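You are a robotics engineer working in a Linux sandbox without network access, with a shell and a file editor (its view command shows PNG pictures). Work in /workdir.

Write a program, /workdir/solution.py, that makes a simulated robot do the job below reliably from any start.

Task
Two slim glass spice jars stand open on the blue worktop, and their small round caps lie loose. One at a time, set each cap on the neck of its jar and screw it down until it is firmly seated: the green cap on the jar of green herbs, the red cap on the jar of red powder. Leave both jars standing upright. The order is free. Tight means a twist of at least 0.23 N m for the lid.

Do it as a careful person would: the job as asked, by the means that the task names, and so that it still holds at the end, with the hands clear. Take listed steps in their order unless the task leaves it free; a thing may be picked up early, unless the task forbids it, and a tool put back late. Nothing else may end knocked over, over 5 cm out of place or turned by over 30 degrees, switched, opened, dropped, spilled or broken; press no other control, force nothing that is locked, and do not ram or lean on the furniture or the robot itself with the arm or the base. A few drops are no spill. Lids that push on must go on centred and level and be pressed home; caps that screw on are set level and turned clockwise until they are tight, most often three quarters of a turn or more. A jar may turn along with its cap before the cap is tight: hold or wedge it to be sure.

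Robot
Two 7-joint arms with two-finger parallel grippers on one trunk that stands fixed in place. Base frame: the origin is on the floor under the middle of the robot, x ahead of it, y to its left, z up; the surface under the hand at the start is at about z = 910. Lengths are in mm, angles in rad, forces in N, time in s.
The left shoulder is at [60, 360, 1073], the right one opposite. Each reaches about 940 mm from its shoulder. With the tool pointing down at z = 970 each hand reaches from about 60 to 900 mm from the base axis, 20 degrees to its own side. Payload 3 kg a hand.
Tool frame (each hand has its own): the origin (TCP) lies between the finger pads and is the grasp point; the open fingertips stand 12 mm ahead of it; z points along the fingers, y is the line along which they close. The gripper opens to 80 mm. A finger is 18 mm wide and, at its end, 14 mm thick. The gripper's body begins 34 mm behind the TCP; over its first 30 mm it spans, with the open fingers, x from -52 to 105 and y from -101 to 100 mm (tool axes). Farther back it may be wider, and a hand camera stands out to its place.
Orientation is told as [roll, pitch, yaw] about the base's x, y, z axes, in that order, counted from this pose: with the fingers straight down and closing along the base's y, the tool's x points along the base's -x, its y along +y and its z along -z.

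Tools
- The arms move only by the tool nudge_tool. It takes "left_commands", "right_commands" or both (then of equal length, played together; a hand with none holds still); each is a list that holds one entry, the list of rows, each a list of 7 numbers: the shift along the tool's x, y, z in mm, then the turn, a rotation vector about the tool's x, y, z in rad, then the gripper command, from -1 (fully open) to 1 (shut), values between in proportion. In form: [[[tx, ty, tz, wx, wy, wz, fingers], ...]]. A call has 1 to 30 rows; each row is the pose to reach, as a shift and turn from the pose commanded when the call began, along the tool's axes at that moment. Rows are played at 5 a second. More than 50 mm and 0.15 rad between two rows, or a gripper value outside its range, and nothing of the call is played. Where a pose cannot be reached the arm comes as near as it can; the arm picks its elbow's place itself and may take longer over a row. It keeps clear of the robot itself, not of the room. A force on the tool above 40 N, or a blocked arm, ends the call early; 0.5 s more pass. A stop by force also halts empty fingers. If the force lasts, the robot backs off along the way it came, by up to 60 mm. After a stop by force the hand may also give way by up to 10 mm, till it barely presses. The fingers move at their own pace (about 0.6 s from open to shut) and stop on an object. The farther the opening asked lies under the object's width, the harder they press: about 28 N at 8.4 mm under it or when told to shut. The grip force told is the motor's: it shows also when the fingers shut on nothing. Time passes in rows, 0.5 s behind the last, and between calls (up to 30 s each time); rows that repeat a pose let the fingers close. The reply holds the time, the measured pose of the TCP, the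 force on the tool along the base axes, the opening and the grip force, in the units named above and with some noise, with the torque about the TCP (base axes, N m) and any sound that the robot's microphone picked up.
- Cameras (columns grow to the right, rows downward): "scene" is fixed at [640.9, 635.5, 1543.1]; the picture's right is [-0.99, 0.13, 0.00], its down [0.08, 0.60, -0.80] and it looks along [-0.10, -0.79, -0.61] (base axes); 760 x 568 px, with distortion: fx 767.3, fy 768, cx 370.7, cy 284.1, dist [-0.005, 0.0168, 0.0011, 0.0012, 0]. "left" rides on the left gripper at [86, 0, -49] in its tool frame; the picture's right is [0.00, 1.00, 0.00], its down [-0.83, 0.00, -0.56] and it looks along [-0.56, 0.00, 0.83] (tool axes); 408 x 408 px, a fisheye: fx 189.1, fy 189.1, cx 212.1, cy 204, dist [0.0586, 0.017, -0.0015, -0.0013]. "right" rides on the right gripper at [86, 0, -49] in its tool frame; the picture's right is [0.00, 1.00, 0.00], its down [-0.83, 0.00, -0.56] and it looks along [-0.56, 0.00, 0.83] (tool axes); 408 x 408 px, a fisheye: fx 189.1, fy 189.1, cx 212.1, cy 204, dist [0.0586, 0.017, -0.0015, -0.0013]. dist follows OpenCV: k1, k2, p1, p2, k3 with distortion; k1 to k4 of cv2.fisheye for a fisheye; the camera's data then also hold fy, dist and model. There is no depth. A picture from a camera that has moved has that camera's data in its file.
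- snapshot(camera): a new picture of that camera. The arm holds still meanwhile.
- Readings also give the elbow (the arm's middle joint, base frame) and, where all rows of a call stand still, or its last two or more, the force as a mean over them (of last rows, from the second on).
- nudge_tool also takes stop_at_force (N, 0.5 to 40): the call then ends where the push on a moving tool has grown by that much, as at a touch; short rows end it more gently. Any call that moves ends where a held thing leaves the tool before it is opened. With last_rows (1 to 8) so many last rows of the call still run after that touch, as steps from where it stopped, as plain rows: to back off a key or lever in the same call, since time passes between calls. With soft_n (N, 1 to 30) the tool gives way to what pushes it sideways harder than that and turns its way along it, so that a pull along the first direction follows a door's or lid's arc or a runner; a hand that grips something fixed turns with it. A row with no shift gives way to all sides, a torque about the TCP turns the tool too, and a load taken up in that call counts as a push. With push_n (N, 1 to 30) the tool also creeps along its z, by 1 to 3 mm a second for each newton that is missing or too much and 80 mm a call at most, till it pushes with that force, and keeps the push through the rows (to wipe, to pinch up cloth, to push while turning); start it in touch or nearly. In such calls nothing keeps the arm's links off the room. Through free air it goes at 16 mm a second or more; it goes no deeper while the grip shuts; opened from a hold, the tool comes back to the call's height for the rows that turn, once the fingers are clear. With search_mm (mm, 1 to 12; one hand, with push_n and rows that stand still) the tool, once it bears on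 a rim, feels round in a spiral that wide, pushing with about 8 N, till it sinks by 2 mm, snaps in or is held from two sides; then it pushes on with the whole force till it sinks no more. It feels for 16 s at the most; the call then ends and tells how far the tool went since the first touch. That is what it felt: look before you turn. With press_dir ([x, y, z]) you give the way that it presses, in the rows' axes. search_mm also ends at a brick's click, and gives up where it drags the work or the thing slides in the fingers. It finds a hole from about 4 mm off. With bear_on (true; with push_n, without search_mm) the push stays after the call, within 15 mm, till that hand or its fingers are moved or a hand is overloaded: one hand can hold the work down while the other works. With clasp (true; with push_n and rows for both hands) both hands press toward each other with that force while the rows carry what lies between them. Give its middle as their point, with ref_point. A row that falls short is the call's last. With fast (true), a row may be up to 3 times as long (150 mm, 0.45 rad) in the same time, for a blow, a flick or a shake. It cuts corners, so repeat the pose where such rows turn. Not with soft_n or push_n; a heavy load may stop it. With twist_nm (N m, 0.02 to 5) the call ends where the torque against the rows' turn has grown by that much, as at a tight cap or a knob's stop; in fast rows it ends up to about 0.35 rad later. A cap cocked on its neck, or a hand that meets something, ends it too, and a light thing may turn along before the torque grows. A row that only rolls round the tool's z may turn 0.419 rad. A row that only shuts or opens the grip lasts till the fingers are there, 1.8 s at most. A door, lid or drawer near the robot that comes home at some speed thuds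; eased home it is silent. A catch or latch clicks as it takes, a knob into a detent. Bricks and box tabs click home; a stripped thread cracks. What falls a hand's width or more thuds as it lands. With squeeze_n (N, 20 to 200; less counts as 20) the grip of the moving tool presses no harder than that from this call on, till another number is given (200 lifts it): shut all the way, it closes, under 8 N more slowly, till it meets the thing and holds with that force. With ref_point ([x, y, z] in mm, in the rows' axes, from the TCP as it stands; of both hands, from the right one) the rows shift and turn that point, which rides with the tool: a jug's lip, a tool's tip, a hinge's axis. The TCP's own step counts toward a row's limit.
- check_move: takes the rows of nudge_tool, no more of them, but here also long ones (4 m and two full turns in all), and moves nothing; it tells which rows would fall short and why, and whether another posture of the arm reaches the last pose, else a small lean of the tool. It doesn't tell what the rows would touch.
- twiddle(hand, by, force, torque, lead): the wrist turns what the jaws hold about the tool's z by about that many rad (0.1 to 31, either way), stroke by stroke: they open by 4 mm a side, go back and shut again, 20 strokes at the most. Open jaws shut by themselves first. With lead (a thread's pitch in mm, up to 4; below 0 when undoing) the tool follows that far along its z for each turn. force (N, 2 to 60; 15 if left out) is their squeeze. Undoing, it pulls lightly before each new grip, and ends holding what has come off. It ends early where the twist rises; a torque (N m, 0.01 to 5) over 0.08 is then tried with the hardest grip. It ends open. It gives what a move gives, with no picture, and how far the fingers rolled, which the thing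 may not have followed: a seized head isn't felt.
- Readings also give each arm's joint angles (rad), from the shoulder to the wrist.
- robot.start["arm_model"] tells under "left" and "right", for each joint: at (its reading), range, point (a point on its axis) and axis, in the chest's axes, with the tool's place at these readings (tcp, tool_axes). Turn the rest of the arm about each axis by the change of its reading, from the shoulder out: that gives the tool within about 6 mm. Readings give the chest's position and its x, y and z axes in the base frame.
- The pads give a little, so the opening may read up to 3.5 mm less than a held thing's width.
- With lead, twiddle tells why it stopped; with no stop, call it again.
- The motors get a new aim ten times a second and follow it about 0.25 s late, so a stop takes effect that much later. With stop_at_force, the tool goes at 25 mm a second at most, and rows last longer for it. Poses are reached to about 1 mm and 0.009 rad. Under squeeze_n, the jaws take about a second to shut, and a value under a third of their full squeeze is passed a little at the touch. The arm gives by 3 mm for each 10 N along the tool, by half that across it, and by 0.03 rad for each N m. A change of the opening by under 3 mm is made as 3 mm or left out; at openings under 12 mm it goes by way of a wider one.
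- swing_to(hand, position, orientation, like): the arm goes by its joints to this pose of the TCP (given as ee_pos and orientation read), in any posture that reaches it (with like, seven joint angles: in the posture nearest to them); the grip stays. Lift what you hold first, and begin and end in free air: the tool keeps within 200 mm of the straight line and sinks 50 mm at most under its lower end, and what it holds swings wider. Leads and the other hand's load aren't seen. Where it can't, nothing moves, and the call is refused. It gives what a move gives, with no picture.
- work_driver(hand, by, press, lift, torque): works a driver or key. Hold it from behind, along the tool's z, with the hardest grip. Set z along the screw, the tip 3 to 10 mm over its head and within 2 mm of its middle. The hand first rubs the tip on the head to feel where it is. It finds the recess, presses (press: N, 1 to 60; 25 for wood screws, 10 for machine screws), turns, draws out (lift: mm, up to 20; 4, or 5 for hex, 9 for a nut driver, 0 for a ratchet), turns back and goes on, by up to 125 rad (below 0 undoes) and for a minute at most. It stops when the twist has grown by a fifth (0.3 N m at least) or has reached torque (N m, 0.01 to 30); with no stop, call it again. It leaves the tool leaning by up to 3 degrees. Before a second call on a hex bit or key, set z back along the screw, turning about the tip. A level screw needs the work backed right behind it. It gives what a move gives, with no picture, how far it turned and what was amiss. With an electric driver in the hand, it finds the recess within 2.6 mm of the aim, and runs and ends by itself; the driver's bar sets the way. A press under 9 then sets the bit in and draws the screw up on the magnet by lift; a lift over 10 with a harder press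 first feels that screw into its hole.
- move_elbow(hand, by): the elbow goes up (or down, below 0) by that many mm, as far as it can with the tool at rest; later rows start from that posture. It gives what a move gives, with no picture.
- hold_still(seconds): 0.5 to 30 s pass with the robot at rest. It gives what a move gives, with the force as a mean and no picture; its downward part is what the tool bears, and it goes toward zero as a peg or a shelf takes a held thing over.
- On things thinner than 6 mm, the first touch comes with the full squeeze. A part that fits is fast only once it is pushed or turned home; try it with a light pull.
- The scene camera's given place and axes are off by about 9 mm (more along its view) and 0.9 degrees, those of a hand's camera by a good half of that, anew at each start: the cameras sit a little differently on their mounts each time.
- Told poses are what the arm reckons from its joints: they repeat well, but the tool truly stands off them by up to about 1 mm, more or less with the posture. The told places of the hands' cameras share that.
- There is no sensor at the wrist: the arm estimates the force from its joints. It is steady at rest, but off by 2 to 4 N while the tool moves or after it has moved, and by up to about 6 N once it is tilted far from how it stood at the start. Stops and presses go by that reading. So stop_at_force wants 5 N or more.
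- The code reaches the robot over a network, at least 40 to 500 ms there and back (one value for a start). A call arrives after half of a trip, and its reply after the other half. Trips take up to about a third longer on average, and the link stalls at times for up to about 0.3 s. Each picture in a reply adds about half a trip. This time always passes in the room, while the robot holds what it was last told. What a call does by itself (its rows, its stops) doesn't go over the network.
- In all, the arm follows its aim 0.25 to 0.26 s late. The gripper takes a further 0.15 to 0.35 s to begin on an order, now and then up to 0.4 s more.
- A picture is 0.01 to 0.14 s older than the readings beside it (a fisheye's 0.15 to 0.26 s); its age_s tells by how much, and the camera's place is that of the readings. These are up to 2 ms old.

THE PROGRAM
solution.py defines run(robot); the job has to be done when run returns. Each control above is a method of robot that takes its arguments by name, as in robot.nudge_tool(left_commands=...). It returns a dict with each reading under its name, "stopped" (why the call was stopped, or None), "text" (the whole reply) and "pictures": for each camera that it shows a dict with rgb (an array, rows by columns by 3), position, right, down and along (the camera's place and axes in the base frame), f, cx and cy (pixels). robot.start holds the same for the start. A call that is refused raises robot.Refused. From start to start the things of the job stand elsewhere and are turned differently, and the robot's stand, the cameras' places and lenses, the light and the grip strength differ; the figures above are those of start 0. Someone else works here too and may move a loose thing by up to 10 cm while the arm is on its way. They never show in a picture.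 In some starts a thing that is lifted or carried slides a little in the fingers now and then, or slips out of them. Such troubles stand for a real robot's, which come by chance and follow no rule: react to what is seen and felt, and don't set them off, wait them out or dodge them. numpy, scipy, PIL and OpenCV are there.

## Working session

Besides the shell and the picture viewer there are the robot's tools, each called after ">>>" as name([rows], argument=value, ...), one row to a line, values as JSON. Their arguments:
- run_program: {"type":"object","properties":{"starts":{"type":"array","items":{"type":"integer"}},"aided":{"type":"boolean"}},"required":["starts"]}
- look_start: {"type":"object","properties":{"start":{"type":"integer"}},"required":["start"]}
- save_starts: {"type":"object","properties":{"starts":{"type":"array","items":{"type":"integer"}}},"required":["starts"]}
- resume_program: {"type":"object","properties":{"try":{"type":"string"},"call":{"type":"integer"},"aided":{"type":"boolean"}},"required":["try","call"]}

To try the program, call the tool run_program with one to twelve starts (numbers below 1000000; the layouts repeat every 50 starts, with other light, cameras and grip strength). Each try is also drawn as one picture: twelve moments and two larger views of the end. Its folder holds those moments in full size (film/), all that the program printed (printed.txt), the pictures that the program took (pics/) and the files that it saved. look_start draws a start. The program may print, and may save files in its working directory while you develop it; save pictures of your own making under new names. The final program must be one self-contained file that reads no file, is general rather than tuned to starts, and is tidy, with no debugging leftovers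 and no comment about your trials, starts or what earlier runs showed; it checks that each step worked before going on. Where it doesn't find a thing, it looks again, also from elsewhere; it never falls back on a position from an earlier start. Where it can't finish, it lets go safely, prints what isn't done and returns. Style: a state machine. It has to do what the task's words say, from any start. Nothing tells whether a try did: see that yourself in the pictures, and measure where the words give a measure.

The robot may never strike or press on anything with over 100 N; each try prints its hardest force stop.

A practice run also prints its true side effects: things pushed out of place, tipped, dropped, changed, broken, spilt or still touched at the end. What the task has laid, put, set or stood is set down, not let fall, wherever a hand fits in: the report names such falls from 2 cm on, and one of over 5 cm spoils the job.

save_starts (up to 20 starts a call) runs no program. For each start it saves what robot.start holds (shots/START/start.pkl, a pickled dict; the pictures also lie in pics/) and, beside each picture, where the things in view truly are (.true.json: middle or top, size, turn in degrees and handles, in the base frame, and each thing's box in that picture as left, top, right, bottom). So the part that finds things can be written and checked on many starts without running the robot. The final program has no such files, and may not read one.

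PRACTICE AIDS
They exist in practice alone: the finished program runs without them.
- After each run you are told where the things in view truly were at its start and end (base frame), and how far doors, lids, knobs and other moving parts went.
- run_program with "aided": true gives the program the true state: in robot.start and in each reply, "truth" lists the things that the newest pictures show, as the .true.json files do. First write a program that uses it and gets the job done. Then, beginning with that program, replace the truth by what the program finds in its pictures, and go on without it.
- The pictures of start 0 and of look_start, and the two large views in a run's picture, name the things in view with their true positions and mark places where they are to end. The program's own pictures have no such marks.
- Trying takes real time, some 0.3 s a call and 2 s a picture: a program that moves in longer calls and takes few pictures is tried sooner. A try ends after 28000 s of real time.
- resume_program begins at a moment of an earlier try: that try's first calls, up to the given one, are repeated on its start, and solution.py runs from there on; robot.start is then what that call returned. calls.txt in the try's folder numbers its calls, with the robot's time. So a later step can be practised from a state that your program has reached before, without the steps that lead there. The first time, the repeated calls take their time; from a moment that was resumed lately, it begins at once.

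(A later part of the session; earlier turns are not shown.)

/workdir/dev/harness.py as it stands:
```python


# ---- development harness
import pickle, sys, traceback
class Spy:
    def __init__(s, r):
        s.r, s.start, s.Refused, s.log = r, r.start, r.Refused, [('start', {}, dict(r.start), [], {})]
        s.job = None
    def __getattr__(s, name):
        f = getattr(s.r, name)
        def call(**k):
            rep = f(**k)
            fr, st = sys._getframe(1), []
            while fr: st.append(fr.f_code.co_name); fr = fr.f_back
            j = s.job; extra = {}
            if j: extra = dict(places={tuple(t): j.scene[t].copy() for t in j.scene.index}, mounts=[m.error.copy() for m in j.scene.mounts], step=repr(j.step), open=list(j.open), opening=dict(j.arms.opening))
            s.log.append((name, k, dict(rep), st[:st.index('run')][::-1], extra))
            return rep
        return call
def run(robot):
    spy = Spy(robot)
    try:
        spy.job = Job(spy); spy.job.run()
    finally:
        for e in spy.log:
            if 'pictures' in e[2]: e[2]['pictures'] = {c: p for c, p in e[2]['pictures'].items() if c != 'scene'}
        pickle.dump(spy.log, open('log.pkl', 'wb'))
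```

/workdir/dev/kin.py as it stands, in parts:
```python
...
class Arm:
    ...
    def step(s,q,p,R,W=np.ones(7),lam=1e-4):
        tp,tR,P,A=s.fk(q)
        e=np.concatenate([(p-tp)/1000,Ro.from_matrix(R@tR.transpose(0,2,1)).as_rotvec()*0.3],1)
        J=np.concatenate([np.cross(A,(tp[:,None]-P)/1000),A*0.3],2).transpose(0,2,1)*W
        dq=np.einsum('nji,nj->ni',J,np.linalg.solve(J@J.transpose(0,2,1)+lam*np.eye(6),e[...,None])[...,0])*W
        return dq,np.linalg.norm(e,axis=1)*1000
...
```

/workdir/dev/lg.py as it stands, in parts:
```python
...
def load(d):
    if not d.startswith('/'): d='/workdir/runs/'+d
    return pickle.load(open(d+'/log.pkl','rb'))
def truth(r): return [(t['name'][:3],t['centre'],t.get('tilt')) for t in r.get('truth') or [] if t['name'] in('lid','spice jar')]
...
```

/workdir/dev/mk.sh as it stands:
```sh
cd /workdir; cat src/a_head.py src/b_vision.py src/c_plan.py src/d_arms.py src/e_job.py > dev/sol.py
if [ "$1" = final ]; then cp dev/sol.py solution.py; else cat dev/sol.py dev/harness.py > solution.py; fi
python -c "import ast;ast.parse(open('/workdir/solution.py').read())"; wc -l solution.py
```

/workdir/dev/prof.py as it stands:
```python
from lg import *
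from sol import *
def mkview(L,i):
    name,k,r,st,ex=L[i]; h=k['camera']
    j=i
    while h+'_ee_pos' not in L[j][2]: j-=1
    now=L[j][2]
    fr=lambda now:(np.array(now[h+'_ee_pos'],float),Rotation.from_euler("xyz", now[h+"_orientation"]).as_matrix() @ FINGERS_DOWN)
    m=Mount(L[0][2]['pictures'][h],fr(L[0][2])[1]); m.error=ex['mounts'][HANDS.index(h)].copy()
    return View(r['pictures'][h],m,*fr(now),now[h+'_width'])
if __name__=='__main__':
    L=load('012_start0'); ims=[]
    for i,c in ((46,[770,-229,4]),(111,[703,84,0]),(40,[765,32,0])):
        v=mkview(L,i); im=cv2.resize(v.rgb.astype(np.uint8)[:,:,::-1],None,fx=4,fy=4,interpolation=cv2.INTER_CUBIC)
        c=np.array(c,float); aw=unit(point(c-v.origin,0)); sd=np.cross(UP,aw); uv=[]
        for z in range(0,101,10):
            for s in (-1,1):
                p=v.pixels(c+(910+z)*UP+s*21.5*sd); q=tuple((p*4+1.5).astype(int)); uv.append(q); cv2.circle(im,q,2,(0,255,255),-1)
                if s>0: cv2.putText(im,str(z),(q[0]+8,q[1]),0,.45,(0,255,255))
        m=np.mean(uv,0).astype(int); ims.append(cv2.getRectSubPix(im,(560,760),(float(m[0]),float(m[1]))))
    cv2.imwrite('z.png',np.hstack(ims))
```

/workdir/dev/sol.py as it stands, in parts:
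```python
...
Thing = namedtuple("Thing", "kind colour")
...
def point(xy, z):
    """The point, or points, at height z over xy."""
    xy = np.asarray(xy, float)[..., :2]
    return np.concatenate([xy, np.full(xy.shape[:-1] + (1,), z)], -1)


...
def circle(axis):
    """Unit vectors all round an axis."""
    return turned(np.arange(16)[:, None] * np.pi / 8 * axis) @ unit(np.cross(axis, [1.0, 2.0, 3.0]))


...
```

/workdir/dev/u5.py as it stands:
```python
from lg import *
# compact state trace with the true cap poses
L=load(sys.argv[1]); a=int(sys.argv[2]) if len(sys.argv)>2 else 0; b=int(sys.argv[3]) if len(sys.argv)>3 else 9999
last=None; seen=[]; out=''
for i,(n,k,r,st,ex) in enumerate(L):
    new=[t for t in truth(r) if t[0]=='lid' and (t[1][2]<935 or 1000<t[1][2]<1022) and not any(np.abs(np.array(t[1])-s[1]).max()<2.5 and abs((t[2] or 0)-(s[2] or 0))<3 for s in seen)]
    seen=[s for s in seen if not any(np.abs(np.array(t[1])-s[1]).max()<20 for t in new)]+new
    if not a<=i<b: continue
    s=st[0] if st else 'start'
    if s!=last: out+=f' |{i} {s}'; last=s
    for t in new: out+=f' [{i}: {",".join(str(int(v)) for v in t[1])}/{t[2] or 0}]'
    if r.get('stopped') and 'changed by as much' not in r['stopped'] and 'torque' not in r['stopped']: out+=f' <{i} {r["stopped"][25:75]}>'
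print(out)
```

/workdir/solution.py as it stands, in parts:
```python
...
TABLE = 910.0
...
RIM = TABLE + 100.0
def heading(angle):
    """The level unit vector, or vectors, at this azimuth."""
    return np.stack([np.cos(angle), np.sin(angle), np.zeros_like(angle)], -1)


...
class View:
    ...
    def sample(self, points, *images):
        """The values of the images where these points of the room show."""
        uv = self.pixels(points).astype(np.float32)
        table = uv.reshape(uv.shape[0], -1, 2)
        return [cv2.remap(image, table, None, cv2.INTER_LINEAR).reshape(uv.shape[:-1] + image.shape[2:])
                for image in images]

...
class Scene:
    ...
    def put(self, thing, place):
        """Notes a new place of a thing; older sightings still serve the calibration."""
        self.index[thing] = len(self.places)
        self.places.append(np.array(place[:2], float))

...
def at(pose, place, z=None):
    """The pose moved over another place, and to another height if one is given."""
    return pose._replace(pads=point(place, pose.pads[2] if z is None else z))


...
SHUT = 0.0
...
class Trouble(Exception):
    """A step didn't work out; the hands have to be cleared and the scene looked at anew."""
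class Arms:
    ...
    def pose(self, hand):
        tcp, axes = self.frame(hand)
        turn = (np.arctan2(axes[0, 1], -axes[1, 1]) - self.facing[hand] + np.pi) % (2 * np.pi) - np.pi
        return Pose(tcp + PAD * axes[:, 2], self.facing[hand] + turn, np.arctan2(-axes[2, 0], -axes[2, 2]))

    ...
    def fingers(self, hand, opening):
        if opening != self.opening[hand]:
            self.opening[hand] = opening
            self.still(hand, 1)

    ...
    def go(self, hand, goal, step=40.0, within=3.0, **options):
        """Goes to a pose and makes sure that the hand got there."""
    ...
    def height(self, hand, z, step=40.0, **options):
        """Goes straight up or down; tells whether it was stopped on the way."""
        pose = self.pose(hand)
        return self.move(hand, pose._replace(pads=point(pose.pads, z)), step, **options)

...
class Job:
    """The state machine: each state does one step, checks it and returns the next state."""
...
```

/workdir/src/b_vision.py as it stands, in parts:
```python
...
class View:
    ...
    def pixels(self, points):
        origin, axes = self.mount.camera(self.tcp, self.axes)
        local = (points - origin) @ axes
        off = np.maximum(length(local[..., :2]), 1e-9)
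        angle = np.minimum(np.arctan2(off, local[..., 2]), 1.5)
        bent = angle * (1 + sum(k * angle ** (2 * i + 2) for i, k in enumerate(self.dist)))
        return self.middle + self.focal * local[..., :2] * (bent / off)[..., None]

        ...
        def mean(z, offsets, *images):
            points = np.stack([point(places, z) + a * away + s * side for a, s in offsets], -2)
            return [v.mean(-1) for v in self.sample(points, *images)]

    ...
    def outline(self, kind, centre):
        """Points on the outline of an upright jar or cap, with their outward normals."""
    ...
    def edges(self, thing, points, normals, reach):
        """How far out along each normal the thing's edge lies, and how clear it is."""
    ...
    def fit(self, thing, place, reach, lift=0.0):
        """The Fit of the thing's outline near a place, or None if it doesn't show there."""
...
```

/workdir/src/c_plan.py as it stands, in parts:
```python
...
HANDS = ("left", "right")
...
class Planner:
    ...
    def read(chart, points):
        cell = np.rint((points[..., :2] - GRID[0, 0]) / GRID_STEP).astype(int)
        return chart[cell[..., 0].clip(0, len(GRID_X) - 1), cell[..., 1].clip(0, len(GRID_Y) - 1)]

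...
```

```bash
cd /workdir/dev; cat > u7.py <<'E'
from lg import *
import glob,os
# every carry of a cap: offset of the cap from the pads, call by call
np.set_printoptions(precision=1)
from scipy.spatial.transform import Rotation
for d in sorted(sum([glob.glob('../runs/'+p+'*') for p in sys.argv[1:]],[])):
    n=os.path.basename(d)
    if not os.path.exists(d+'/log.pkl'): continue
    L=load(n); cur={'left':[],'right':[]}
    for i,(name,k,r,st,ex) in enumerate(L):
        if name in('snapshot','start'): continue
        h=k.get('hand') or ('left' if 'left_commands' in k else 'right')
        w=r[h+'_width']; tcp=np.array(r[h+'_ee_pos']); ax=Rotation.from_euler('xyz',r[h+'_orientation']).as_matrix()@np.diag([-1.,1,-1])
        ts=[t for t in truth(r) if t[0]=='lid' and np.linalg.norm(np.array(t[1])-tcp)<25]
        if 35.5<w<40 and st[0]!='screw' and st[0]!='set_on':
            cur[h].append((i,r['time'],w,((np.array(ts[0][1])-tcp)@ax)[2] if ts else np.nan,ts[0][2] or 0 if ts else -1,tcp))
        elif cur[h]:
            c=cur[h]; cur[h]=[]; slip='left the tool' in (r['stopped'] or '')
            dist=sum(np.linalg.norm(a[5]-b[5]) for a,b in zip(c,c[1:]))
            z=[x[3] for x in c if not np.isnan(x[3])]
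            if slip or (z and max(z)-min(z)>3): print(n,c[0][0],h[0],'SLIP' if slip else 'slid','%.0fs %.0fmm'%(c[-1][1]-c[0][1],dist),' '.join('%.1f/%.0f/%d'%x[2:5] for x in c[:14]),'t=%.0f'%r['time'])
E
python u7.py 02 03 04
```

```text
038_start20 41 r SLIP 22s 280mm 38.3/4/90 38.3/3/135 38.3/3/179 38.3/4/179 38.3/3/179 t=110
038_start33 58 l SLIP 24s 213mm 38.6/4/90 38.6/4/135 38.4/5/179 37.9/9/180 37.9/9/179 t=144
039_start6 204 l SLIP 2s 140mm 38.0/4/180 38.0/5/180 38.0/6/180 t=393
040_start24 181 r SLIP 2s 140mm 38.1/5/180 38.1/5/180 38.1/5/179 t=413
040_start24 214 r SLIP 6s 373mm 37.8/4/178 37.8/4/179 37.8/5/179 37.8/4/180 t=487
040_start33 58 r slid 16s 701mm 38.2/4/0 38.2/4/0 38.2/4/0 38.2/4/0 37.9/7/0 37.9/6/0 37.9/7/0 t=145
```

```bash
cd /workdir/dev; python - <<'E'
s=open('harness.py').read()
if 'resumed' not in s:
    s=s.replace("        s.job = None\n","""        s.job = None
        if not r.start.get('pictures'):  # resumed
            s.start = dict(r.start, pictures={h: r.snapshot(camera=h)['pictures'][h] for h in HANDS}); s.log[0] = ('start', {}, dict(s.start), [], {})
""")
open('harness.py','w').write(s)
E
sh mk.sh; sed -n 50,60p ../runs/038_start20/calls.txt | cut -c1-150
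```

```text
1340 solution.py
50 110.3 s nudge_tool
51 114.1 s nudge_tool
52 115.4 s nudge_tool
53 116.6 s nudge_tool
54 121.1 s nudge_tool
55 122.6 s nudge_tool
56 126.1 s nudge_tool
57 126.2 s snapshot
58 129.8 s nudge_tool
59 129.8 s snapshot
60 134.2 s nudge_tool
```

>>> resume_program(try="038_start20", call=55, aided=true)

```text
start 20: the program ran to its end; ended at 489 s after 187 calls; force stops 0; side effects: none; picture: runs/041_start20/film.png
truly, at the start (base frame, mm): spice jar middle [642.0, 151.0, 960.0], turned 179.0 degrees; spice jar middle [631.0, -38.0, 960.0], turned 77.0 degrees; lid middle [520.0, -19.0, 919.0], turned -90.0 degrees; lid middle [520.0, 181.0, 919.0], turned -90.0 degrees; red canister lid middle [950.0, -339.0, 1065.0], turned -90.0 degrees; cooker oven dial middle [448.0, 342.0, 857.0], turned to 0.0 degrees (shut 0.0, open 260.0); red canister middle [950.0, -339.0, 990.0], turned -90.0 degrees; cooker front right knob middle [448.0, 473.0, 857.0], turned to 180.0 degrees (shut 180.0, open 0.0); corner drawer middle [605.0, -285.0, 770.0], slid to 0.0 (shut 0.0, open 380.0)
truly, at the end (base frame, mm): spice jar middle [641.0, 151.0, 960.0], turned 177.0 degrees; spice jar middle [632.0, -38.0, 960.0], turned 75.0 degrees; batter bowl middle [377.0, -711.0, 978.0], turned -66.0 degrees; cooker front right knob middle [448.0, 473.0, 857.0], turned to 180.0 degrees (shut 180.0, open 0.0); cooker oven dial middle [448.0, 342.0, 857.0], turned to 0.0 degrees (shut 0.0, open 260.0); cooker back right knob middle [448.0, 604.0, 857.0], turned to 180.0 degrees (shut 180.0, open 0.0)
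truly, parts that move: cooker oven dial turns from 0 (shut) to 260 (open) degrees: 0 at the start, 0 to 0 on the way, 0 at the end; cooker front right knob turns from 180 (shut) to 0 (open) degrees: 180 at the start, 180 to 180 on the way, 180 at the end; corner drawer slides from 0 (shut) to 380 (open) mm: 0 at the start, 0 to 0 on the way, 0 at the end; cooker-side drawer slides from 0 (shut) to 380 (open) mm: 0 at the start, 0 to 0 on the way, 0 at the end; cooker back right knob turns from 180 (shut) to 0 (open) degrees: 180 at the start, 180 to 180 on the way, 180 at the end
Both caps are on tight.
```

```bash
cd /workdir/dev; python u5.py 041_start20; python lg.py 041_start20 12 44 | cut -c1-200 | grep -v survey/
```

```text
 |0 start |1 survey [1: 515,114,930/90] [1: 520,-19,919/0] |15 inspect |21 lay_flat [29: 516,114,931/40] [30: 528,123,919/0] |31 recover |33 survey |47 fetch_cap |65 set_on [67: 642,151,1008/0] |69 hold_jar |79 screw [95: 641,151,1005/0] |104 release |111 fetch_cap |128 set_on [130: 632,-39,1019/0] [141: 630,-38,1008/0] |143 hold_jar |153 screw [170: 632,-38,1005/0] |179 release
   STEP None
12 survey PIC r 
14 survey PIC r 
15 inspect/park/travel/go r t155 [ 463.9 -324.5 1187.3] F [1. 1. 0.] w 79.9   
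16 inspect/park/travel/go r t158 [ 330.6 -430.9 1202.9] F [ 0. -1.  1.] w 79.9   
17 inspect/two_views/travel/go l t161 [ 516.4  113.4 1094.2] F [ 2.  1. -1.] w 79.9   
18 inspect/two_views/look PIC l 
19 inspect/two_views/travel/go l t164 [ 517.2  114.6 1092.9] F [ 2.  1. -1.] w 79.9   
20 inspect/two_views/look PIC l 
   STEP Tipping(cap=Thing(kind='cap', colour='green'), hand='left', grip=Pose(pads=([518.53659075, 114.0731828 , 930.        ]), facing=(3.2724923474893672), lean=0.0))
21 lay_flat/travel/go l t168 [ 518.1  113.7 1093. ] F [ 1. -0. -1.] w 60.1   
22 lay_flat/go l t173 [518.3 114.2 974. ] F [ 3.  0. -0.] w 60.1   
23 lay_flat/look PIC l 
24 lay_flat/go l t175 [516.5 114.1 973.4] F [ 1. -0. -0.] w 60.1   
25 lay_flat/go l t177 [517.6 114.  933.1] F [1. 1. 0.] w 60.1   
26 lay_flat/grip/fingers l t179 [517.4 113.9 933.1] F [1. 1. 0.] w 38.6  lid[515,113,931]/90 
27 lay_flat/height l t180 [517.8 113.4 943.3] F [ 0.  1. -1.] w 38.6  lid[515,113,941]/90 
28 lay_flat/go l t182 [519.4 115.2 942.7] F [ 1.  1. -2.] w 38.6  lid[516,114,943]/40 
29 lay_flat/set_down/height l t184 [519.5 114.8 930.1] F [2. 1. 0.] w 38.6  lid[516,114,931]/40 
30 lay_flat/set_down/fingers l t186 [519.5 114.8 930.1] F [2. 1. 0.] w 59.7  lid[528,123,919] 
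31 recover/clear_hands/park/travel/height l t187 [ 520.4  114.9 1063.9] F [ 2. -0. -2.] w 59.7   
32 recover/clear_hands/park/travel/go l t191 [ 330.3  429.  1202.6] F [ 2.  1. -0.] w 59.7   
34 survey PIC l 
36 survey PIC l 
38 survey PIC l 
42 survey PIC r 
```

View /workdir/dev/z.png

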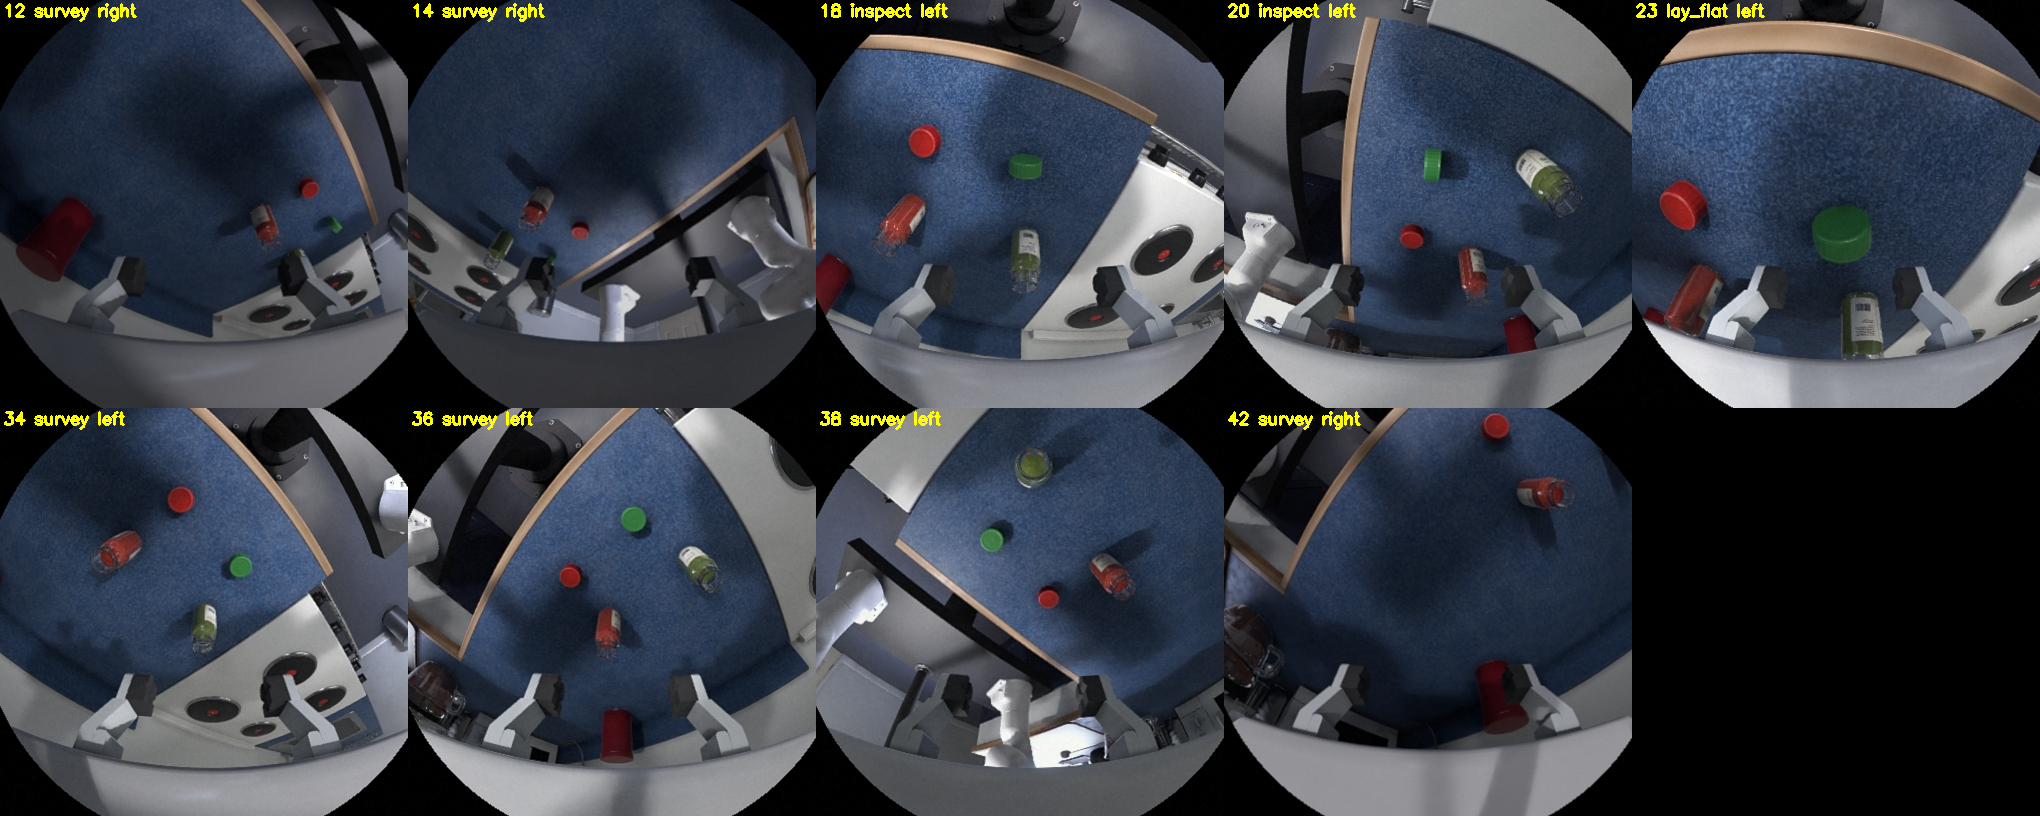

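```bash
cd /workdir/dev; cat > t_fault.py <<'E'
# fault injection
import random
_left={'take':1,'hold_jar':1,'fetch_cap':1}; _caps=random.sample(['rim','cocked','drop','rim'],3)
def _move(job,thing,where):
    if _left[where]>0 and random.random()<.6:
        _left[where]-=1; d=random.choice([12,20,35,70])*heading(np.array(random.uniform(0,6.28)))[:2]
        print('FAULT moved',where,tuple(thing),d.round(),'at call',len(job.arms.robot.log)); job.scene.put(thing,job.scene[thing]+d)
_take,_hold,_fetch,_set,_screw=Job.take,Job.hold_jar,Job.fetch_cap,Job.set_on,Job.screw
def take(self,hand,thing,grip): _move(self,thing,'take'); return _take(self,hand,thing,grip)
def hold_jar(self): _move(self,self.jar,'hold_jar'); return _hold(self)
def fetch_cap(self): _move(self,random.choice(list(self.scene.index)),'fetch_cap'); return _fetch(self)
def set_on(self):
    if not _caps: return _set(self)
    f=_caps.pop(); colour,hand,grip=self.step[:3]; a=self.arms; on_rim=self.taken_at.pads[2]+RIM-TABLE
    d=heading(np.array(random.uniform(0,6.28)))[:2]*{'rim':random.uniform(3,9),'cocked':0,'drop':random.uniform(0,12)}[f]
    lean=random.uniform(.12,.3) if f=='cocked' else 0.
    print('FAULT',f,colour,d.round(1),round(lean,2),'at call',len(a.robot.log))
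    a.go(hand,at(grip,self.aim+d,on_rim+14)._replace(lean=lean),5.)
    if f!='drop': a.height(hand,on_rim-18,2.,stop_at_force=5)
    a.fingers(hand,80.); a.fingers(hand,SHUT) if f=='drop' else None
    self.taken_at=None
    raise Trouble('injected')
_turn=Job.turn
def turn(self,*a):
    r=_turn(self,*a); print('  turn %.2f %s z %.1f'%(*r,self.arms.pose(self.turner).pads[2]),end=''); return r
Job.take,Job.hold_jar,Job.fetch_cap,Job.set_on,Job.turn=take,hold_jar,fetch_cap,set_on,turn
E
sh mk.sh; cat t_fault.py >> ../solution.py
```

```text
1340 solution.py
```

>>> run_program(starts=[3,7,33,35,36,37], aided=true)

```text
start 3: the program ran to its end; ended at 812 s after 387 calls; force stops 0; side effects: none; picture: runs/042_start3/film.png
truly, at the start (base frame, mm): spice jar middle [547.0, -54.0, 960.0], turned -154.0 degrees; spice jar middle [490.0, -267.0, 960.0], turned 178.0 degrees; lid middle [467.0, -180.0, 919.0], turned -90.0 degrees; lid middle [467.0, 20.0, 919.0], turned -90.0 degrees; batter bowl middle [377.0, -711.0, 978.0], turned -66.0 degrees
truly, at the end (base frame, mm): spice jar middle [546.0, -54.0, 960.0], turned -157.0 degrees; spice jar middle [489.0, -268.0, 960.0], turned 173.0 degrees; lid middle [489.0, -268.0, 1004.0], turned -5.0 degrees; cooker front right knob middle [448.0, 473.0, 857.0], turned to 180.0 degrees (shut 180.0, open 0.0); batter bowl middle [377.0, -711.0, 978.0], turned -66.0 degrees; cooker oven dial middle [448.0, 342.0, 857.0], turned to 0.0 degrees (shut 0.0, open 260.0)
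truly, parts that move: cooker-side drawer slides from 0 (shut) to 380 (open) mm: 0 at the start, 0 to 0 on the way, 0 at the end; cooker oven dial turns from 0 (shut) to 260 (open) degrees: 0 at the start, 0 to 0 on the way, 0 at the end; cooker front right knob turns from 180 (shut) to 0 (open) degrees: 180 at the start, 180 to 180 on the way, 180 at the end; corner drawer slides from 0 (shut) to 380 (open) mm: 0 at the start, 0 to 0 on the way, 0 at the end; cooker back right knob turns from 180 (shut) to 0 (open) degrees: 180 at the start, 180 to 180 on the way, 180 at the end
FAULT moved fetch_cap ('cap', 'green') [ 34. -10.] at call 16
fetch_cap: the green cap is no longer where it was
FAULT drop green [ 0.3 -9.2] 0.0 at call 54
set_on: injected
FAULT moved take ('cap', 'green') [-1. 12.] at call 84
fetch_cap: the left hand didn't get to its place: stopped in row 5 (left hand): the force on the tool changed by as much as was asked; the commanded pose now lies on the row's line, as far along as the tool got
FAULT rim green [ 8.1 -0.2] 0.0 at call 175
set_on: injected
FAULT cocked green [ 0. -0.] 0.24 at call 232
set_on: injected
FAULT moved hold_jar ('jar', 'green') [11. 17.] at call 251
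hold_jar: the green jar doesn't show where it should
  turn 1.50 False z 1011.9  turn 1.50 False z 1011.0  turn 1.49 False z 1009.5  turn 0.27 True z 1011.0  turn 0.02 True z 1011.0  turn 1.50 False z 1011.9  turn 1.50 False z 1010.7  turn 1.49 False z 1010.2  turn 0.26 True z 1010.1  turn 0.04 True z 1010.1Both caps are on tight.

start 7: the program ran to its end; ended at 1300 s after 652 calls; force stops 0; side effects: none; picture: runs/042_start7/film.png
truly, at the start (base frame, mm): spice jar middle [642.0, -27.0, 960.0], turned 12.0 degrees; spice jar middle [728.0, -175.0, 960.0], turned -153.0 degrees; lid middle [520.0, 138.0, 919.0], turned -90.0 degrees; lid middle [520.0, -62.0, 919.0], turned -90.0 degrees; cooker oven dial middle [448.0, 342.0, 857.0], turned to 0.0 degrees (shut 0.0, open 260.0)
truly, at the end (base frame, mm): spice jar middle [770.0, 100.0, 960.0], turned 13.0 degrees; spice jar middle [619.0, -319.0, 960.0], turned -150.0 degrees; lid middle [403.0, -626.0, 930.0], turned 49.0 degrees; cooker front right knob middle [448.0, 473.0, 857.0], turned to 180.0 degrees (shut 180.0, open 0.0); batter bowl middle [377.0, -711.0, 978.0], turned -66.0 degrees; cooker oven dial middle [448.0, 342.0, 857.0], turned to 0.0 degrees (shut 0.0, open 260.0); lid middle [500.0, 191.0, 919.0], turned -91.0 degrees
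truly, parts that move: cooker oven dial turns from 0 (shut) to 260 (open) degrees: 0 at the start, 0 to 0 on the way, 0 at the end; cooker-side drawer slides from 0 (shut) to 380 (open) mm: 0 at the start, 0 to 0 on the way, 0 at the end; cooker front right knob turns from 180 (shut) to 0 (open) degrees: 180 at the start, 180 to 180 on the way, 180 at the end; cooker back right knob turns from 180 (shut) to 0 (open) degrees: 180 at the start, 180 to 180 on the way, 180 at the end; corner drawer slides from 0 (shut) to 380 (open) mm: 0 at the start, 0 to 0 on the way, 0 at the end; microwave power dial turns from -60 (shut) to 60 (open) degrees: 60 at the start, 60 to 60 on the way, 60 at the end; microwave timer dial turns from 0 (shut) to 270 (open) degrees: 0 at the start, 0 to 0 on the way, 0 at the end; tablet stand turns from 0 (shut) to 50 (open) degrees: 50 at the start, 50 to 50 on the way, 50 at the end
FAULT moved fetch_cap ('jar', 'green') [-12.  -1.] at call 42
fetch_cap: the green jar doesn't show where it should
FAULT moved take ('cap', 'green') [ 10. -17.] at call 74
fetch_cap: the left hand didn't get to its place: stopped in row 5 (left hand): the force on the tool changed by as much as was asked; the commanded pose now lies on the row's line, as far along as the tool got
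FAULT drop green [-3.  -0.4] 0.0 at call 112
set_on: injected
shift: the red jar has slid in the fingers
choose: no way found to get at the jars and caps
choose: no way found to get at the jars and caps
choose: no way found to get at the jars and caps
choose: no way found to get at the jars and caps
choose: no way found to get at the jars and caps
choose: no way found to get at the jars and caps
choose: no way found to get at the jars and caps
choose: no way found to get at the jars and caps
choose: no way found to get at the jars and caps
choose: no way found to get at the jars and caps
choose: no way found to get at the jars and caps
choose: no way found to get at the jars and caps
choose: no way found to get at the jars and caps
choose: no way found to get at the jars and caps
choose: no way found to get at the jars and caps
choose: no way found to get at the jars and caps
Not screwed on: green and red

start 33: the program ran to its end; ended at 885 s after 426 calls; force stops 0; side effects: none; picture: runs/042_start33/film.png
truly, at the start (base frame, mm): spice jar middle [662.0, -193.0, 960.0], turned -120.0 degrees; spice jar middle [527.0, -251.0, 960.0], turned -72.0 degrees; lid middle [573.0, 20.0, 919.0], turned -90.0 degrees; lid middle [573.0, -180.0, 919.0], turned -90.0 degrees; batter bowl middle [477.0, -710.0, 978.0], turned -66.0 degrees
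truly, at the end (base frame, mm): spice jar middle [662.0, -193.0, 960.0], turned -120.0 degrees; spice jar middle [527.0, -251.0, 960.0], turned -72.0 degrees; batter bowl middle [477.0, -710.0, 978.0], turned -66.0 degrees; cooker front right knob middle [548.0, 473.0, 857.0], turned to 180.0 degrees (shut 180.0, open 0.0); cooker oven dial middle [548.0, 342.0, 857.0], turned to 0.0 degrees (shut 0.0, open 260.0); baking sheet middle [151.0, -699.0, 915.0], turned -90.0 degrees; cooker back right knob middle [548.0, 604.0, 857.0], turned to 180.0 degrees (shut 180.0, open 0.0); lid middle [573.0, -180.0, 919.0], turned -90.0 degrees
truly, parts that move: cooker oven dial turns from 0 (shut) to 260 (open) degrees: 0 at the start, 0 to 0 on the way, 0 at the end; cooker-side drawer slides from 0 (shut) to 380 (open) mm: 0 at the start, 0 to 0 on the way, 0 at the end; cooker front right knob turns from 180 (shut) to 0 (open) degrees: 180 at the start, 180 to 180 on the way, 180 at the end; cooker back right knob turns from 180 (shut) to 0 (open) degrees: 180 at the start, 180 to 180 on the way, 180 at the end; corner drawer slides from 0 (shut) to 380 (open) mm: 0 at the start, 0 to 0 on the way, 0 at the end
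fetch_cap: the red jar doesn't show where it should
FAULT moved fetch_cap ('jar', 'green') [-12.   3.] at call 35
fetch_cap: the red jar doesn't show where it should
fetch_cap: the red jar doesn't show where it should
fetch_cap: the red jar doesn't show where it should
fetch_cap: the red jar doesn't show where it should
fetch_cap: the red jar doesn't show where it should
FAULT moved take ('cap', 'red') [  4. -20.] at call 138
fetch_cap: the right hand didn't get to its place: stopped in row 5 (right hand): the force on the tool changed by as much as was asked; the commanded pose now lies on the row's line, as far along as the tool got
fetch_cap: the red jar doesn't show where it should
fetch_cap: the red jar doesn't show where it should
fetch_cap: the red jar doesn't show where it should
fetch_cap: the red jar doesn't show where it should
fetch_cap: the red jar doesn't show where it should
fetch_cap: the red jar doesn't show where it should
fetch_cap: the red jar doesn't show where it should
fetch_cap: the red jar doesn't show where it should
fetch_cap: the red jar doesn't show where it should
fetch_cap: the red jar doesn't show where it should
fetch_cap: the red jar doesn't show where it should
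fetch_cap: the red jar doesn't show where it should
fetch_cap: the red jar doesn't show where it should
Not screwed on: green and red

start 35: the program ran to its end; ended at 970 s after 402 calls; force stops 0; side effects: none; picture: runs/042_start35/film.png
truly, at the start (base frame, mm): spice jar middle [720.0, -72.0, 960.0], turned 98.0 degrees; spice jar middle [551.0, -290.0, 960.0], turned -76.0 degrees; lid middle [465.0, -180.0, 919.0], turned -90.0 degrees; lid middle [465.0, 20.0, 919.0], turned -90.0 degrees; corner drawer middle [605.0, -285.0, 770.0], slid to 0.0 (shut 0.0, open 380.0); cooker oven dial middle [448.0, 342.0, 857.0], turned to 0.0 degrees (shut 0.0, open 260.0)
truly, at the end (base frame, mm): spice jar middle [689.0, -54.0, 960.0], turned 97.0 degrees; spice jar middle [557.0, -281.0, 960.0], turned -77.0 degrees; lid middle [557.0, -281.0, 1004.0], turned -83.0 degrees; cooker front right knob middle [448.0, 473.0, 857.0], turned to 180.0 degrees (shut 180.0, open 0.0); batter bowl middle [377.0, -711.0, 978.0], turned -66.0 degrees; cooker oven dial middle [448.0, 342.0, 857.0], turned to 0.0 degrees (shut 0.0, open 260.0); cooker back right knob middle [448.0, 604.0, 857.0], turned to 180.0 degrees (shut 180.0, open 0.0)
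truly, parts that move: corner drawer slides from 0 (shut) to 380 (open) mm: 0 at the start, 0 to 0 on the way, 0 at the end; cooker oven dial turns from 0 (shut) to 260 (open) degrees: 0 at the start, 0 to 0 on the way, 0 at the end; cooker-side drawer slides from 0 (shut) to 380 (open) mm: 0 at the start, 0 to 0 on the way, 0 at the end; cooker front right knob turns from 180 (shut) to 0 (open) degrees: 180 at the start, 180 to 180 on the way, 180 at the end; cooker back right knob turns from 180 (shut) to 0 (open) degrees: 180 at the start, 180 to 180 on the way, 180 at the end
FAULT moved fetch_cap ('jar', 'green') [ 33. -62.] at call 16
fetch_cap: the green jar is no longer where it was
FAULT moved take ('cap', 'red') [-29.  20.] at call 41
fetch_cap: the red cap is no longer where it was
FAULT rim red [ 2.2 -3.1] 0.0 at call 75
set_on: injected
  turn 1.49 False z 1013.3screw: the right hand doesn't hold the cap: its opening is 41.1
FAULT rim green [4.2 1.2] 0.0 at call 188
set_on: injected
FAULT cocked green [0. 0.] 0.29 at call 258
set_on: injected
FAULT moved hold_jar ('jar', 'green') [ 12. -16.] at call 285
hold_jar: the green jar doesn't show where it should
  turn 1.50 False z 1011.1  turn 1.50 False z 1011.0  turn 1.49 False z 1009.6  turn 0.27 True z 1010.7  turn 0.03 True z 1010.6  turn 1.50 False z 1011.5  turn 1.49 False z 1010.2  turn 1.49 False z 1010.4  turn 0.22 True z 1010.3  turn 0.05 True z 1010.1Both caps are on tight.

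start 36: the program ran to its end; ended at 254 s after 121 calls; force stops 0; side effects: none; picture: runs/042_start36/film.png
truly, at the start (base frame, mm): spice jar middle [575.0, -106.0, 960.0], turned -142.0 degrees; spice jar middle [477.0, -256.0, 960.0], turned 8.0 degrees; lid middle [570.0, -14.0, 919.0], turned -90.0 degrees; lid middle [570.0, -214.0, 919.0], turned -90.0 degrees; batter bowl middle [427.0, -710.0, 978.0], turned -66.0 degrees
truly, at the end (base frame, mm): spice jar middle [575.0, -106.0, 960.0], turned -142.0 degrees; spice jar middle [477.0, -256.0, 960.0], turned 8.0 degrees; batter bowl middle [427.0, -710.0, 978.0], turned -66.0 degrees; cooker front right knob middle [498.0, 473.0, 857.0], turned to 180.0 degrees (shut 180.0, open 0.0); cooker oven dial middle [498.0, 342.0, 857.0], turned to 0.0 degrees (shut 0.0, open 260.0); cooker back right knob middle [498.0, 604.0, 857.0], turned to 180.0 degrees (shut 180.0, open 0.0); lid middle [570.0, -214.0, 919.0], turned -90.0 degrees
truly, parts that move: cooker-side drawer slides from 0 (shut) to 380 (open) mm: 0 at the start, 0 to 0 on the way, 0 at the end; cooker oven dial turns from 0 (shut) to 260 (open) degrees: 0 at the start, 0 to 0 on the way, 0 at the end; cooker front right knob turns from 180 (shut) to 0 (open) degrees: 180 at the start, 180 to 180 on the way, 180 at the end; corner drawer slides from 0 (shut) to 380 (open) mm: 0 at the start, 0 to 0 on the way, 0 at the end; cooker back right knob turns from 180 (shut) to 0 (open) degrees: 180 at the start, 180 to 180 on the way, 180 at the end
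FAULT moved take ('cap', 'green') [50. 49.] at call 26
fetch_cap: the left hand doesn't hold the cap: its opening is 0.0
FAULT drop green [ 9.1 -6.9] 0.0 at call 68
set_on: injected
Not found: the green cap
Not screwed on: green and red

start 37: the program ran to its end; ended at 1133 s after 644 calls; force stops 1, the hardest at 40 N; side effects: none; picture: runs/042_start37/film.png
truly, at the start (base frame, mm): spice jar middle [728.0, 194.0, 960.0], turned -39.0 degrees; spice jar middle [772.0, 43.0, 960.0], turned 96.0 degrees; lid middle [620.0, 208.0, 919.0], turned -90.0 degrees; lid middle [620.0, 8.0, 919.0], turned -90.0 degrees; cooker oven dial middle [548.0, 342.0, 857.0], turned to 0.0 degrees (shut 0.0, open 260.0); cooker front right knob middle [548.0, 473.0, 857.0], turned to 180.0 degrees (shut 180.0, open 0.0)
truly, at the end (base frame, mm): spice jar middle [700.0, 177.0, 960.0], turned -41.0 degrees; spice jar middle [772.0, 42.0, 960.0], turned 92.0 degrees; batter bowl middle [477.0, -711.0, 978.0], turned -66.0 degrees; cooker front right knob middle [548.0, 473.0, 857.0], turned to 180.0 degrees (shut 180.0, open 0.0); cooker oven dial middle [548.0, 342.0, 857.0], turned to 0.0 degrees (shut 0.0, open 260.0); baking sheet middle [150.0, -699.0, 915.0], turned -90.0 degrees; cooker back right knob middle [548.0, 604.0, 857.0], turned to 180.0 degrees (shut 180.0, open 0.0)
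truly, parts that move: cooker oven dial turns from 0 (shut) to 260 (open) degrees: 0 at the start, 0 to 0 on the way, 0 at the end; cooker front right knob turns from 180 (shut) to 0 (open) degrees: 180 at the start, 180 to 180 on the way, 180 at the end; cooker-side drawer slides from 0 (shut) to 380 (open) mm: 0 at the start, 0 to 0 on the way, 0 at the end; cooker back right knob turns from 180 (shut) to 0 (open) degrees: 180 at the start, 180 to 180 on the way, 180 at the end; corner drawer slides from 0 (shut) to 380 (open) mm: 0 at the start, 0 to 0 on the way, 0 at the end
FAULT moved take ('cap', 'red') [ -2. -20.] at call 60
fetch_cap: the right hand didn't get to its place: stopped in row 5 (right hand): the force on the tool changed by as much as was asked; the commanded pose now lies on the row's line, as far along as the tool got
FAULT moved fetch_cap ('cap', 'green') [19.  5.] at call 79
FAULT rim red [-2.   5.5] 0.0 at call 95
set_on: injected
FAULT drop green [-1.4  0.7] 0.0 at call 150
set_on: injected
FAULT moved hold_jar ('jar', 'green') [10.  6.] at call 170
hold_jar: the green jar doesn't show where it should
  turn 1.50 False z 1011.9  turn 1.50 False z 1011.9  turn 1.49 False z 1010.3  turn 0.27 True z 1010.7  turn 0.03 True z 1010.5screw: the right hand doesn't hold the cap: its opening is 41.2
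FAULT rim red [ 2.7 -6.6] 0.0 at call 408
set_on: injected
set_on: the cap doesn't go over the neck
  turn 1.50 False z 1012.2  turn 1.50 False z 1011.4  turn 1.49 False z 1010.6  turn 0.26 True z 1010.1  turn 0.02 True z 1010.2Both caps are on tight.
```

```bash
cd /workdir/dev; cat > u8.py <<'E'
from prof import *
# outline fit of a thing in given views, with the edges found
L=load(sys.argv[1]); thing=Thing(*sys.argv[2].split(',')); ims=[]
for i in map(int,sys.argv[3:]):
    v=mkview(L,i); p=L[i][4]['places'][tuple(thing)]
    f=v.fit(thing,p,9.); f2=f and v.fit(thing,f.place,4.)
    c=point(p if f is None else f.place,0.); pts,nrm=v.outline(thing.kind,c); off,clear=v.edges(thing,pts,nrm,3.5)
    print(i,p,f and (f.place.round(1),f.clean),f2 and (f2.place.round(1),f2.clean),'clear %.2f'%(clear>.5).mean(),'off',np.median(off[clear>.5]).round(1),'mount',L[i][4]['mounts'][HANDS.index(L[i][1]['camera'])][:3])
    K=5; im=cv2.resize(v.rgb.astype(np.uint8)[:,:,::-1],None,fx=K,fy=K,interpolation=cv2.INTER_CUBIC); im=cv2.convertScaleAbs(im,alpha=1.6)
    for a,b,cl in zip(v.pixels(pts),v.pixels(pts+off[:,None]*nrm),clear):
        cv2.circle(im,tuple((a*K+2).astype(int)),1,(0,255,255),-1); cv2.circle(im,tuple((b*K+2).astype(int)),2,(0,255,0) if cl>.5 else (255,0,255),-1)
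    m=v.pixels(point(p,TABLE+40))*K; a=cv2.getRectSubPix(im,(400,400),tuple(map(float,m)))
    b=cv2.getRectSubPix(cv2.resize((np.dstack([v.blue,0*v.blue,v.tint[thing]])*255).astype(np.uint8),None,fx=K,fy=K),(400,400),tuple(map(float,m)))
    ims.append(np.vstack([a,b]))
cv2.imwrite('z.png',np.hstack(ims))
E
python lg.py 042_start33 16 110 | grep "pinpoint.*PIC\|STEP" | cut -c1-150; python u8.py 042_start33 jar,red 17 19 36 38
```

```text
   STEP Capping(colour='red', hand='right', grip=Pose(pads=([ 572.79169894, -180.13124014,  920.        ]), facing=(3.4033920413889427), lean=0.0), ho
17 fetch_cap/fetch_cap/pinpoint/two_views/look PIC r 
19 fetch_cap/fetch_cap/pinpoint/two_views/look PIC r 
   STEP Capping(colour='red', hand='right', grip=Pose(pads=([ 572.82783432, -180.14652545,  920.        ]), facing=(3.4033920413889427), lean=0.0), ho
36 fetch_cap/fetch_cap/pinpoint/two_views/look PIC r 
38 fetch_cap/fetch_cap/pinpoint/two_views/look PIC r 
   STEP Capping(colour='red', hand='right', grip=Pose(pads=([ 572.52739187, -179.98811937,  920.        ]), facing=(3.4033920413889427), lean=0.0), ho
55 fetch_cap/fetch_cap/pinpoint/two_views/look PIC r 
57 fetch_cap/fetch_cap/pinpoint/two_views/look PIC r 
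   STEP Capping(colour='red', hand='right', grip=Pose(pads=([ 572.86237868, -180.15468919,  920.        ]), facing=(3.4033920413889427), lean=0.0), ho
74 fetch_cap/fetch_cap/pinpoint/two_views/look PIC r 
76 fetch_cap/fetch_cap/pinpoint/two_views/look PIC r 
   STEP Capping(colour='red', hand='right', grip=Pose(pads=([ 572.88325921, -180.19225786,  920.        ]), facing=(3.4033920413889427), lean=0.0), ho
93 fetch_cap/fetch_cap/pinpoint/two_views/look PIC r 
95 fetch_cap/fetch_cap/pinpoint/two_views/look PIC r 
17 [ 525.6 -252.2] (array([ 526.7, -251.8]), np.False_) (array([ 526.7, -251.8]), np.False_) clear 0.59 off -0.3 mount [ 3.2  3.9 -3. ]
19 [ 525.6 -252.2] None None clear 0.71 off -0.2 mount [ 3.2  3.9 -3. ]
36 [ 524.6 -251.9] (array([ 526.7, -252.3]), np.False_) (array([ 526.7, -252.3]), np.False_) clear 0.59 off -0.5 mount [ 2.8  4.1 -3.5]
38 [ 524.6 -251.9] None None clear 0.71 off -0.3 mount [ 2.8  4.1 -3.5]
```

View /workdir/dev/z.png

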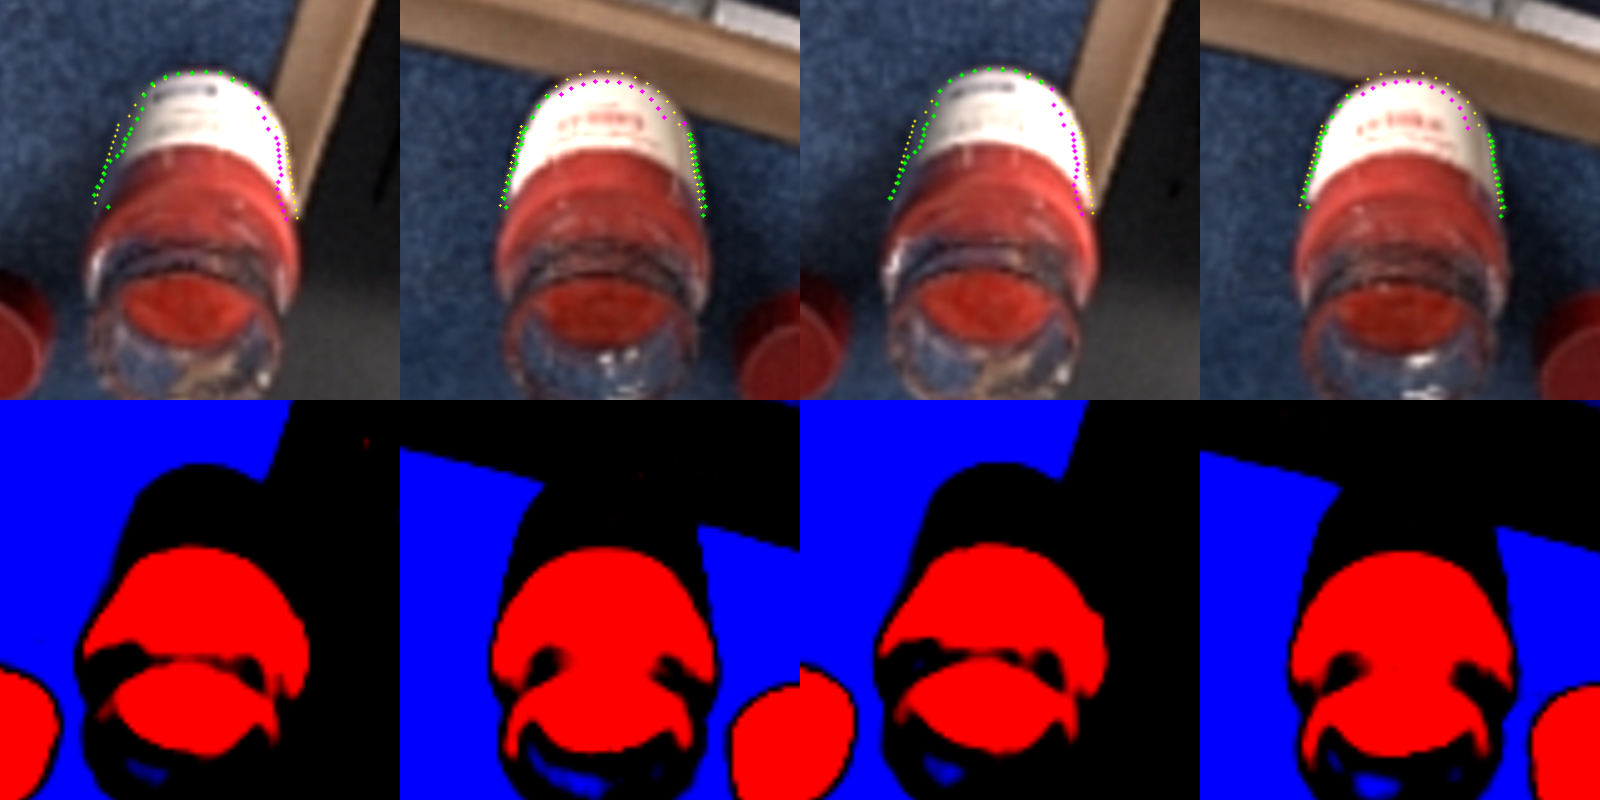

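```bash
cd /workdir/dev; cat ds.py dsl.py q2.py; ls ds | wc -l; du -sh ds ../runs; df -h /workdir | tail -1
```

```text
# labelled set of views: picture, pose, mount, truth
from prof import *
import glob,os
out=[]
for d in sorted(glob.glob('/workdir/runs/0*_start*')):
    n=int(os.path.basename(d)[:3])
    if n<21 or not os.path.exists(d+'/log.pkl'): continue
    try: L=load(d)
    except Exception as e: continue
    if len(L)<40 or 'mounts' not in L[-1][4]: continue
    final=L[-1][4]['mounts']; keep=[]; last=-9
    for i,(name,k,r,st,ex) in enumerate(L):
        if name!='snapshot' or not r.get('truth'): continue
        h=k['camera']; j=i
        while h+'_ee_pos' not in L[j][2]: j-=1
        now=L[j][2]
        fr=lambda now:(np.array(now[h+'_ee_pos'],float),Rotation.from_euler("xyz", now[h+"_orientation"]).as_matrix() @ FINGERS_DOWN)
        keep.append(dict(run=os.path.basename(d),i=i,h=h,st=st,pic=r['pictures'][h],pic0={k:v for k,v in L[0][2]['pictures'][h].items() if k!='rgb'},ax0=fr(L[0][2])[1],err=final[HANDS.index(h)],frame=fr(now),w=now[h+'_width'],places=ex['places'],step=ex['step'],
            truth=[t for t in r['truth'] if t['name'] in('spice jar','lid')]))
    pickle.dump(keep,open('/workdir/dev/ds/%s.pkl'%os.path.basename(d),'wb')); print(os.path.basename(d),len(keep),end='; ')
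from sol import *
import pickle,glob,os,sys
np.set_printoptions(precision=2,suppress=True,linewidth=220)
def runs(pat='*'):
    for f in sorted(glob.glob('/workdir/dev/ds/%s.pkl'%pat)): yield os.path.basename(f)[:-4],pickle.load(open(f,'rb'))
def mk(e,mounts=None):
    m=Mount(e['pic0'],e['ax0']); m.error=e['err'].copy()
    return View(e['pic'],m,*e['frame'],e['w'])
def target(e):
    """the jar the program is looking at, with truth"""
    import re
    if e['st'][0]=='survey': return None
    c=re.search(r"colour='(\w+)'",e['step'])[1]
    if e['st'][0]=='shift' and "kind='cap'" in e['step']: return None
    p=e['places'].get(('jar',c)); tcp,ax=e['frame']
    if 'hang' in e['st']: p=(tcp+PAD*ax[:,2])[:2]
    if p is None: return None
    for t in e['truth']:
        if t['name']=='spice jar' and length(np.array(t['centre'][:2])-p)<25 and length(p-tcp[:2])<90: return Thing('jar',c),np.array(t['centre'],float),t['tilt']
from dsl import *
rng=np.random.default_rng(0)
stats={}; bad=[]
for name,E in runs():
    for e in E:
        t=target(e)
        if not t or t[2]>1: continue
        jar,c,_=t; v=mk(e); lift=c[2]-960
        if len(v.outline('jar',point(c,lift))[0])<12: continue
        kind='hang' if 'hang' in e['st'] else 'side' if e['frame'][1][2,2]>-.3 else 'take' if 'take' in e['st'] else 'high'
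        away=unit(c[:2]-v.origin[:2]); ac=away[::-1]*[-1,1]
        f=v.fit(jar,c[:2]+rng.normal(0,1.2,2),6.,lift)
        p=c[:2]+rng.uniform(10,25)*heading(rng.uniform(0,6.3))[:2]
        g=v.fit(jar,p,6.,lift)
        s=stats.setdefault(kind,[]); s.append((f is None, g is not None and length(g.place-c[:2])>5, np.nan if f is None else (f.place-c[:2])@ac, np.nan if f is None else (f.place-c[:2])@away, f is not None and f.clean))
        if f is None: bad.append((name,e['i']))
for k,s in stats.items():
    s=np.array(s,float); print(k,len(s),'miss',int(s[:,0].sum()),'false',int(s[:,1].sum()),'clean',int(s[:,4].sum()),'across',np.nanquantile(np.abs(s[:,2]),[.5,.95,1]),'along',np.nanquantile(s[:,3],[0,.025,.5,.975,1]))
pickle.dump(bad,open('bad.pkl','wb'))
from collections import Counter; print(dict(Counter(b[0] for b in bad)))
27
755M	ds
3.9G	../runs
/dev/vda        252G  6.4G   75G   8% /
```

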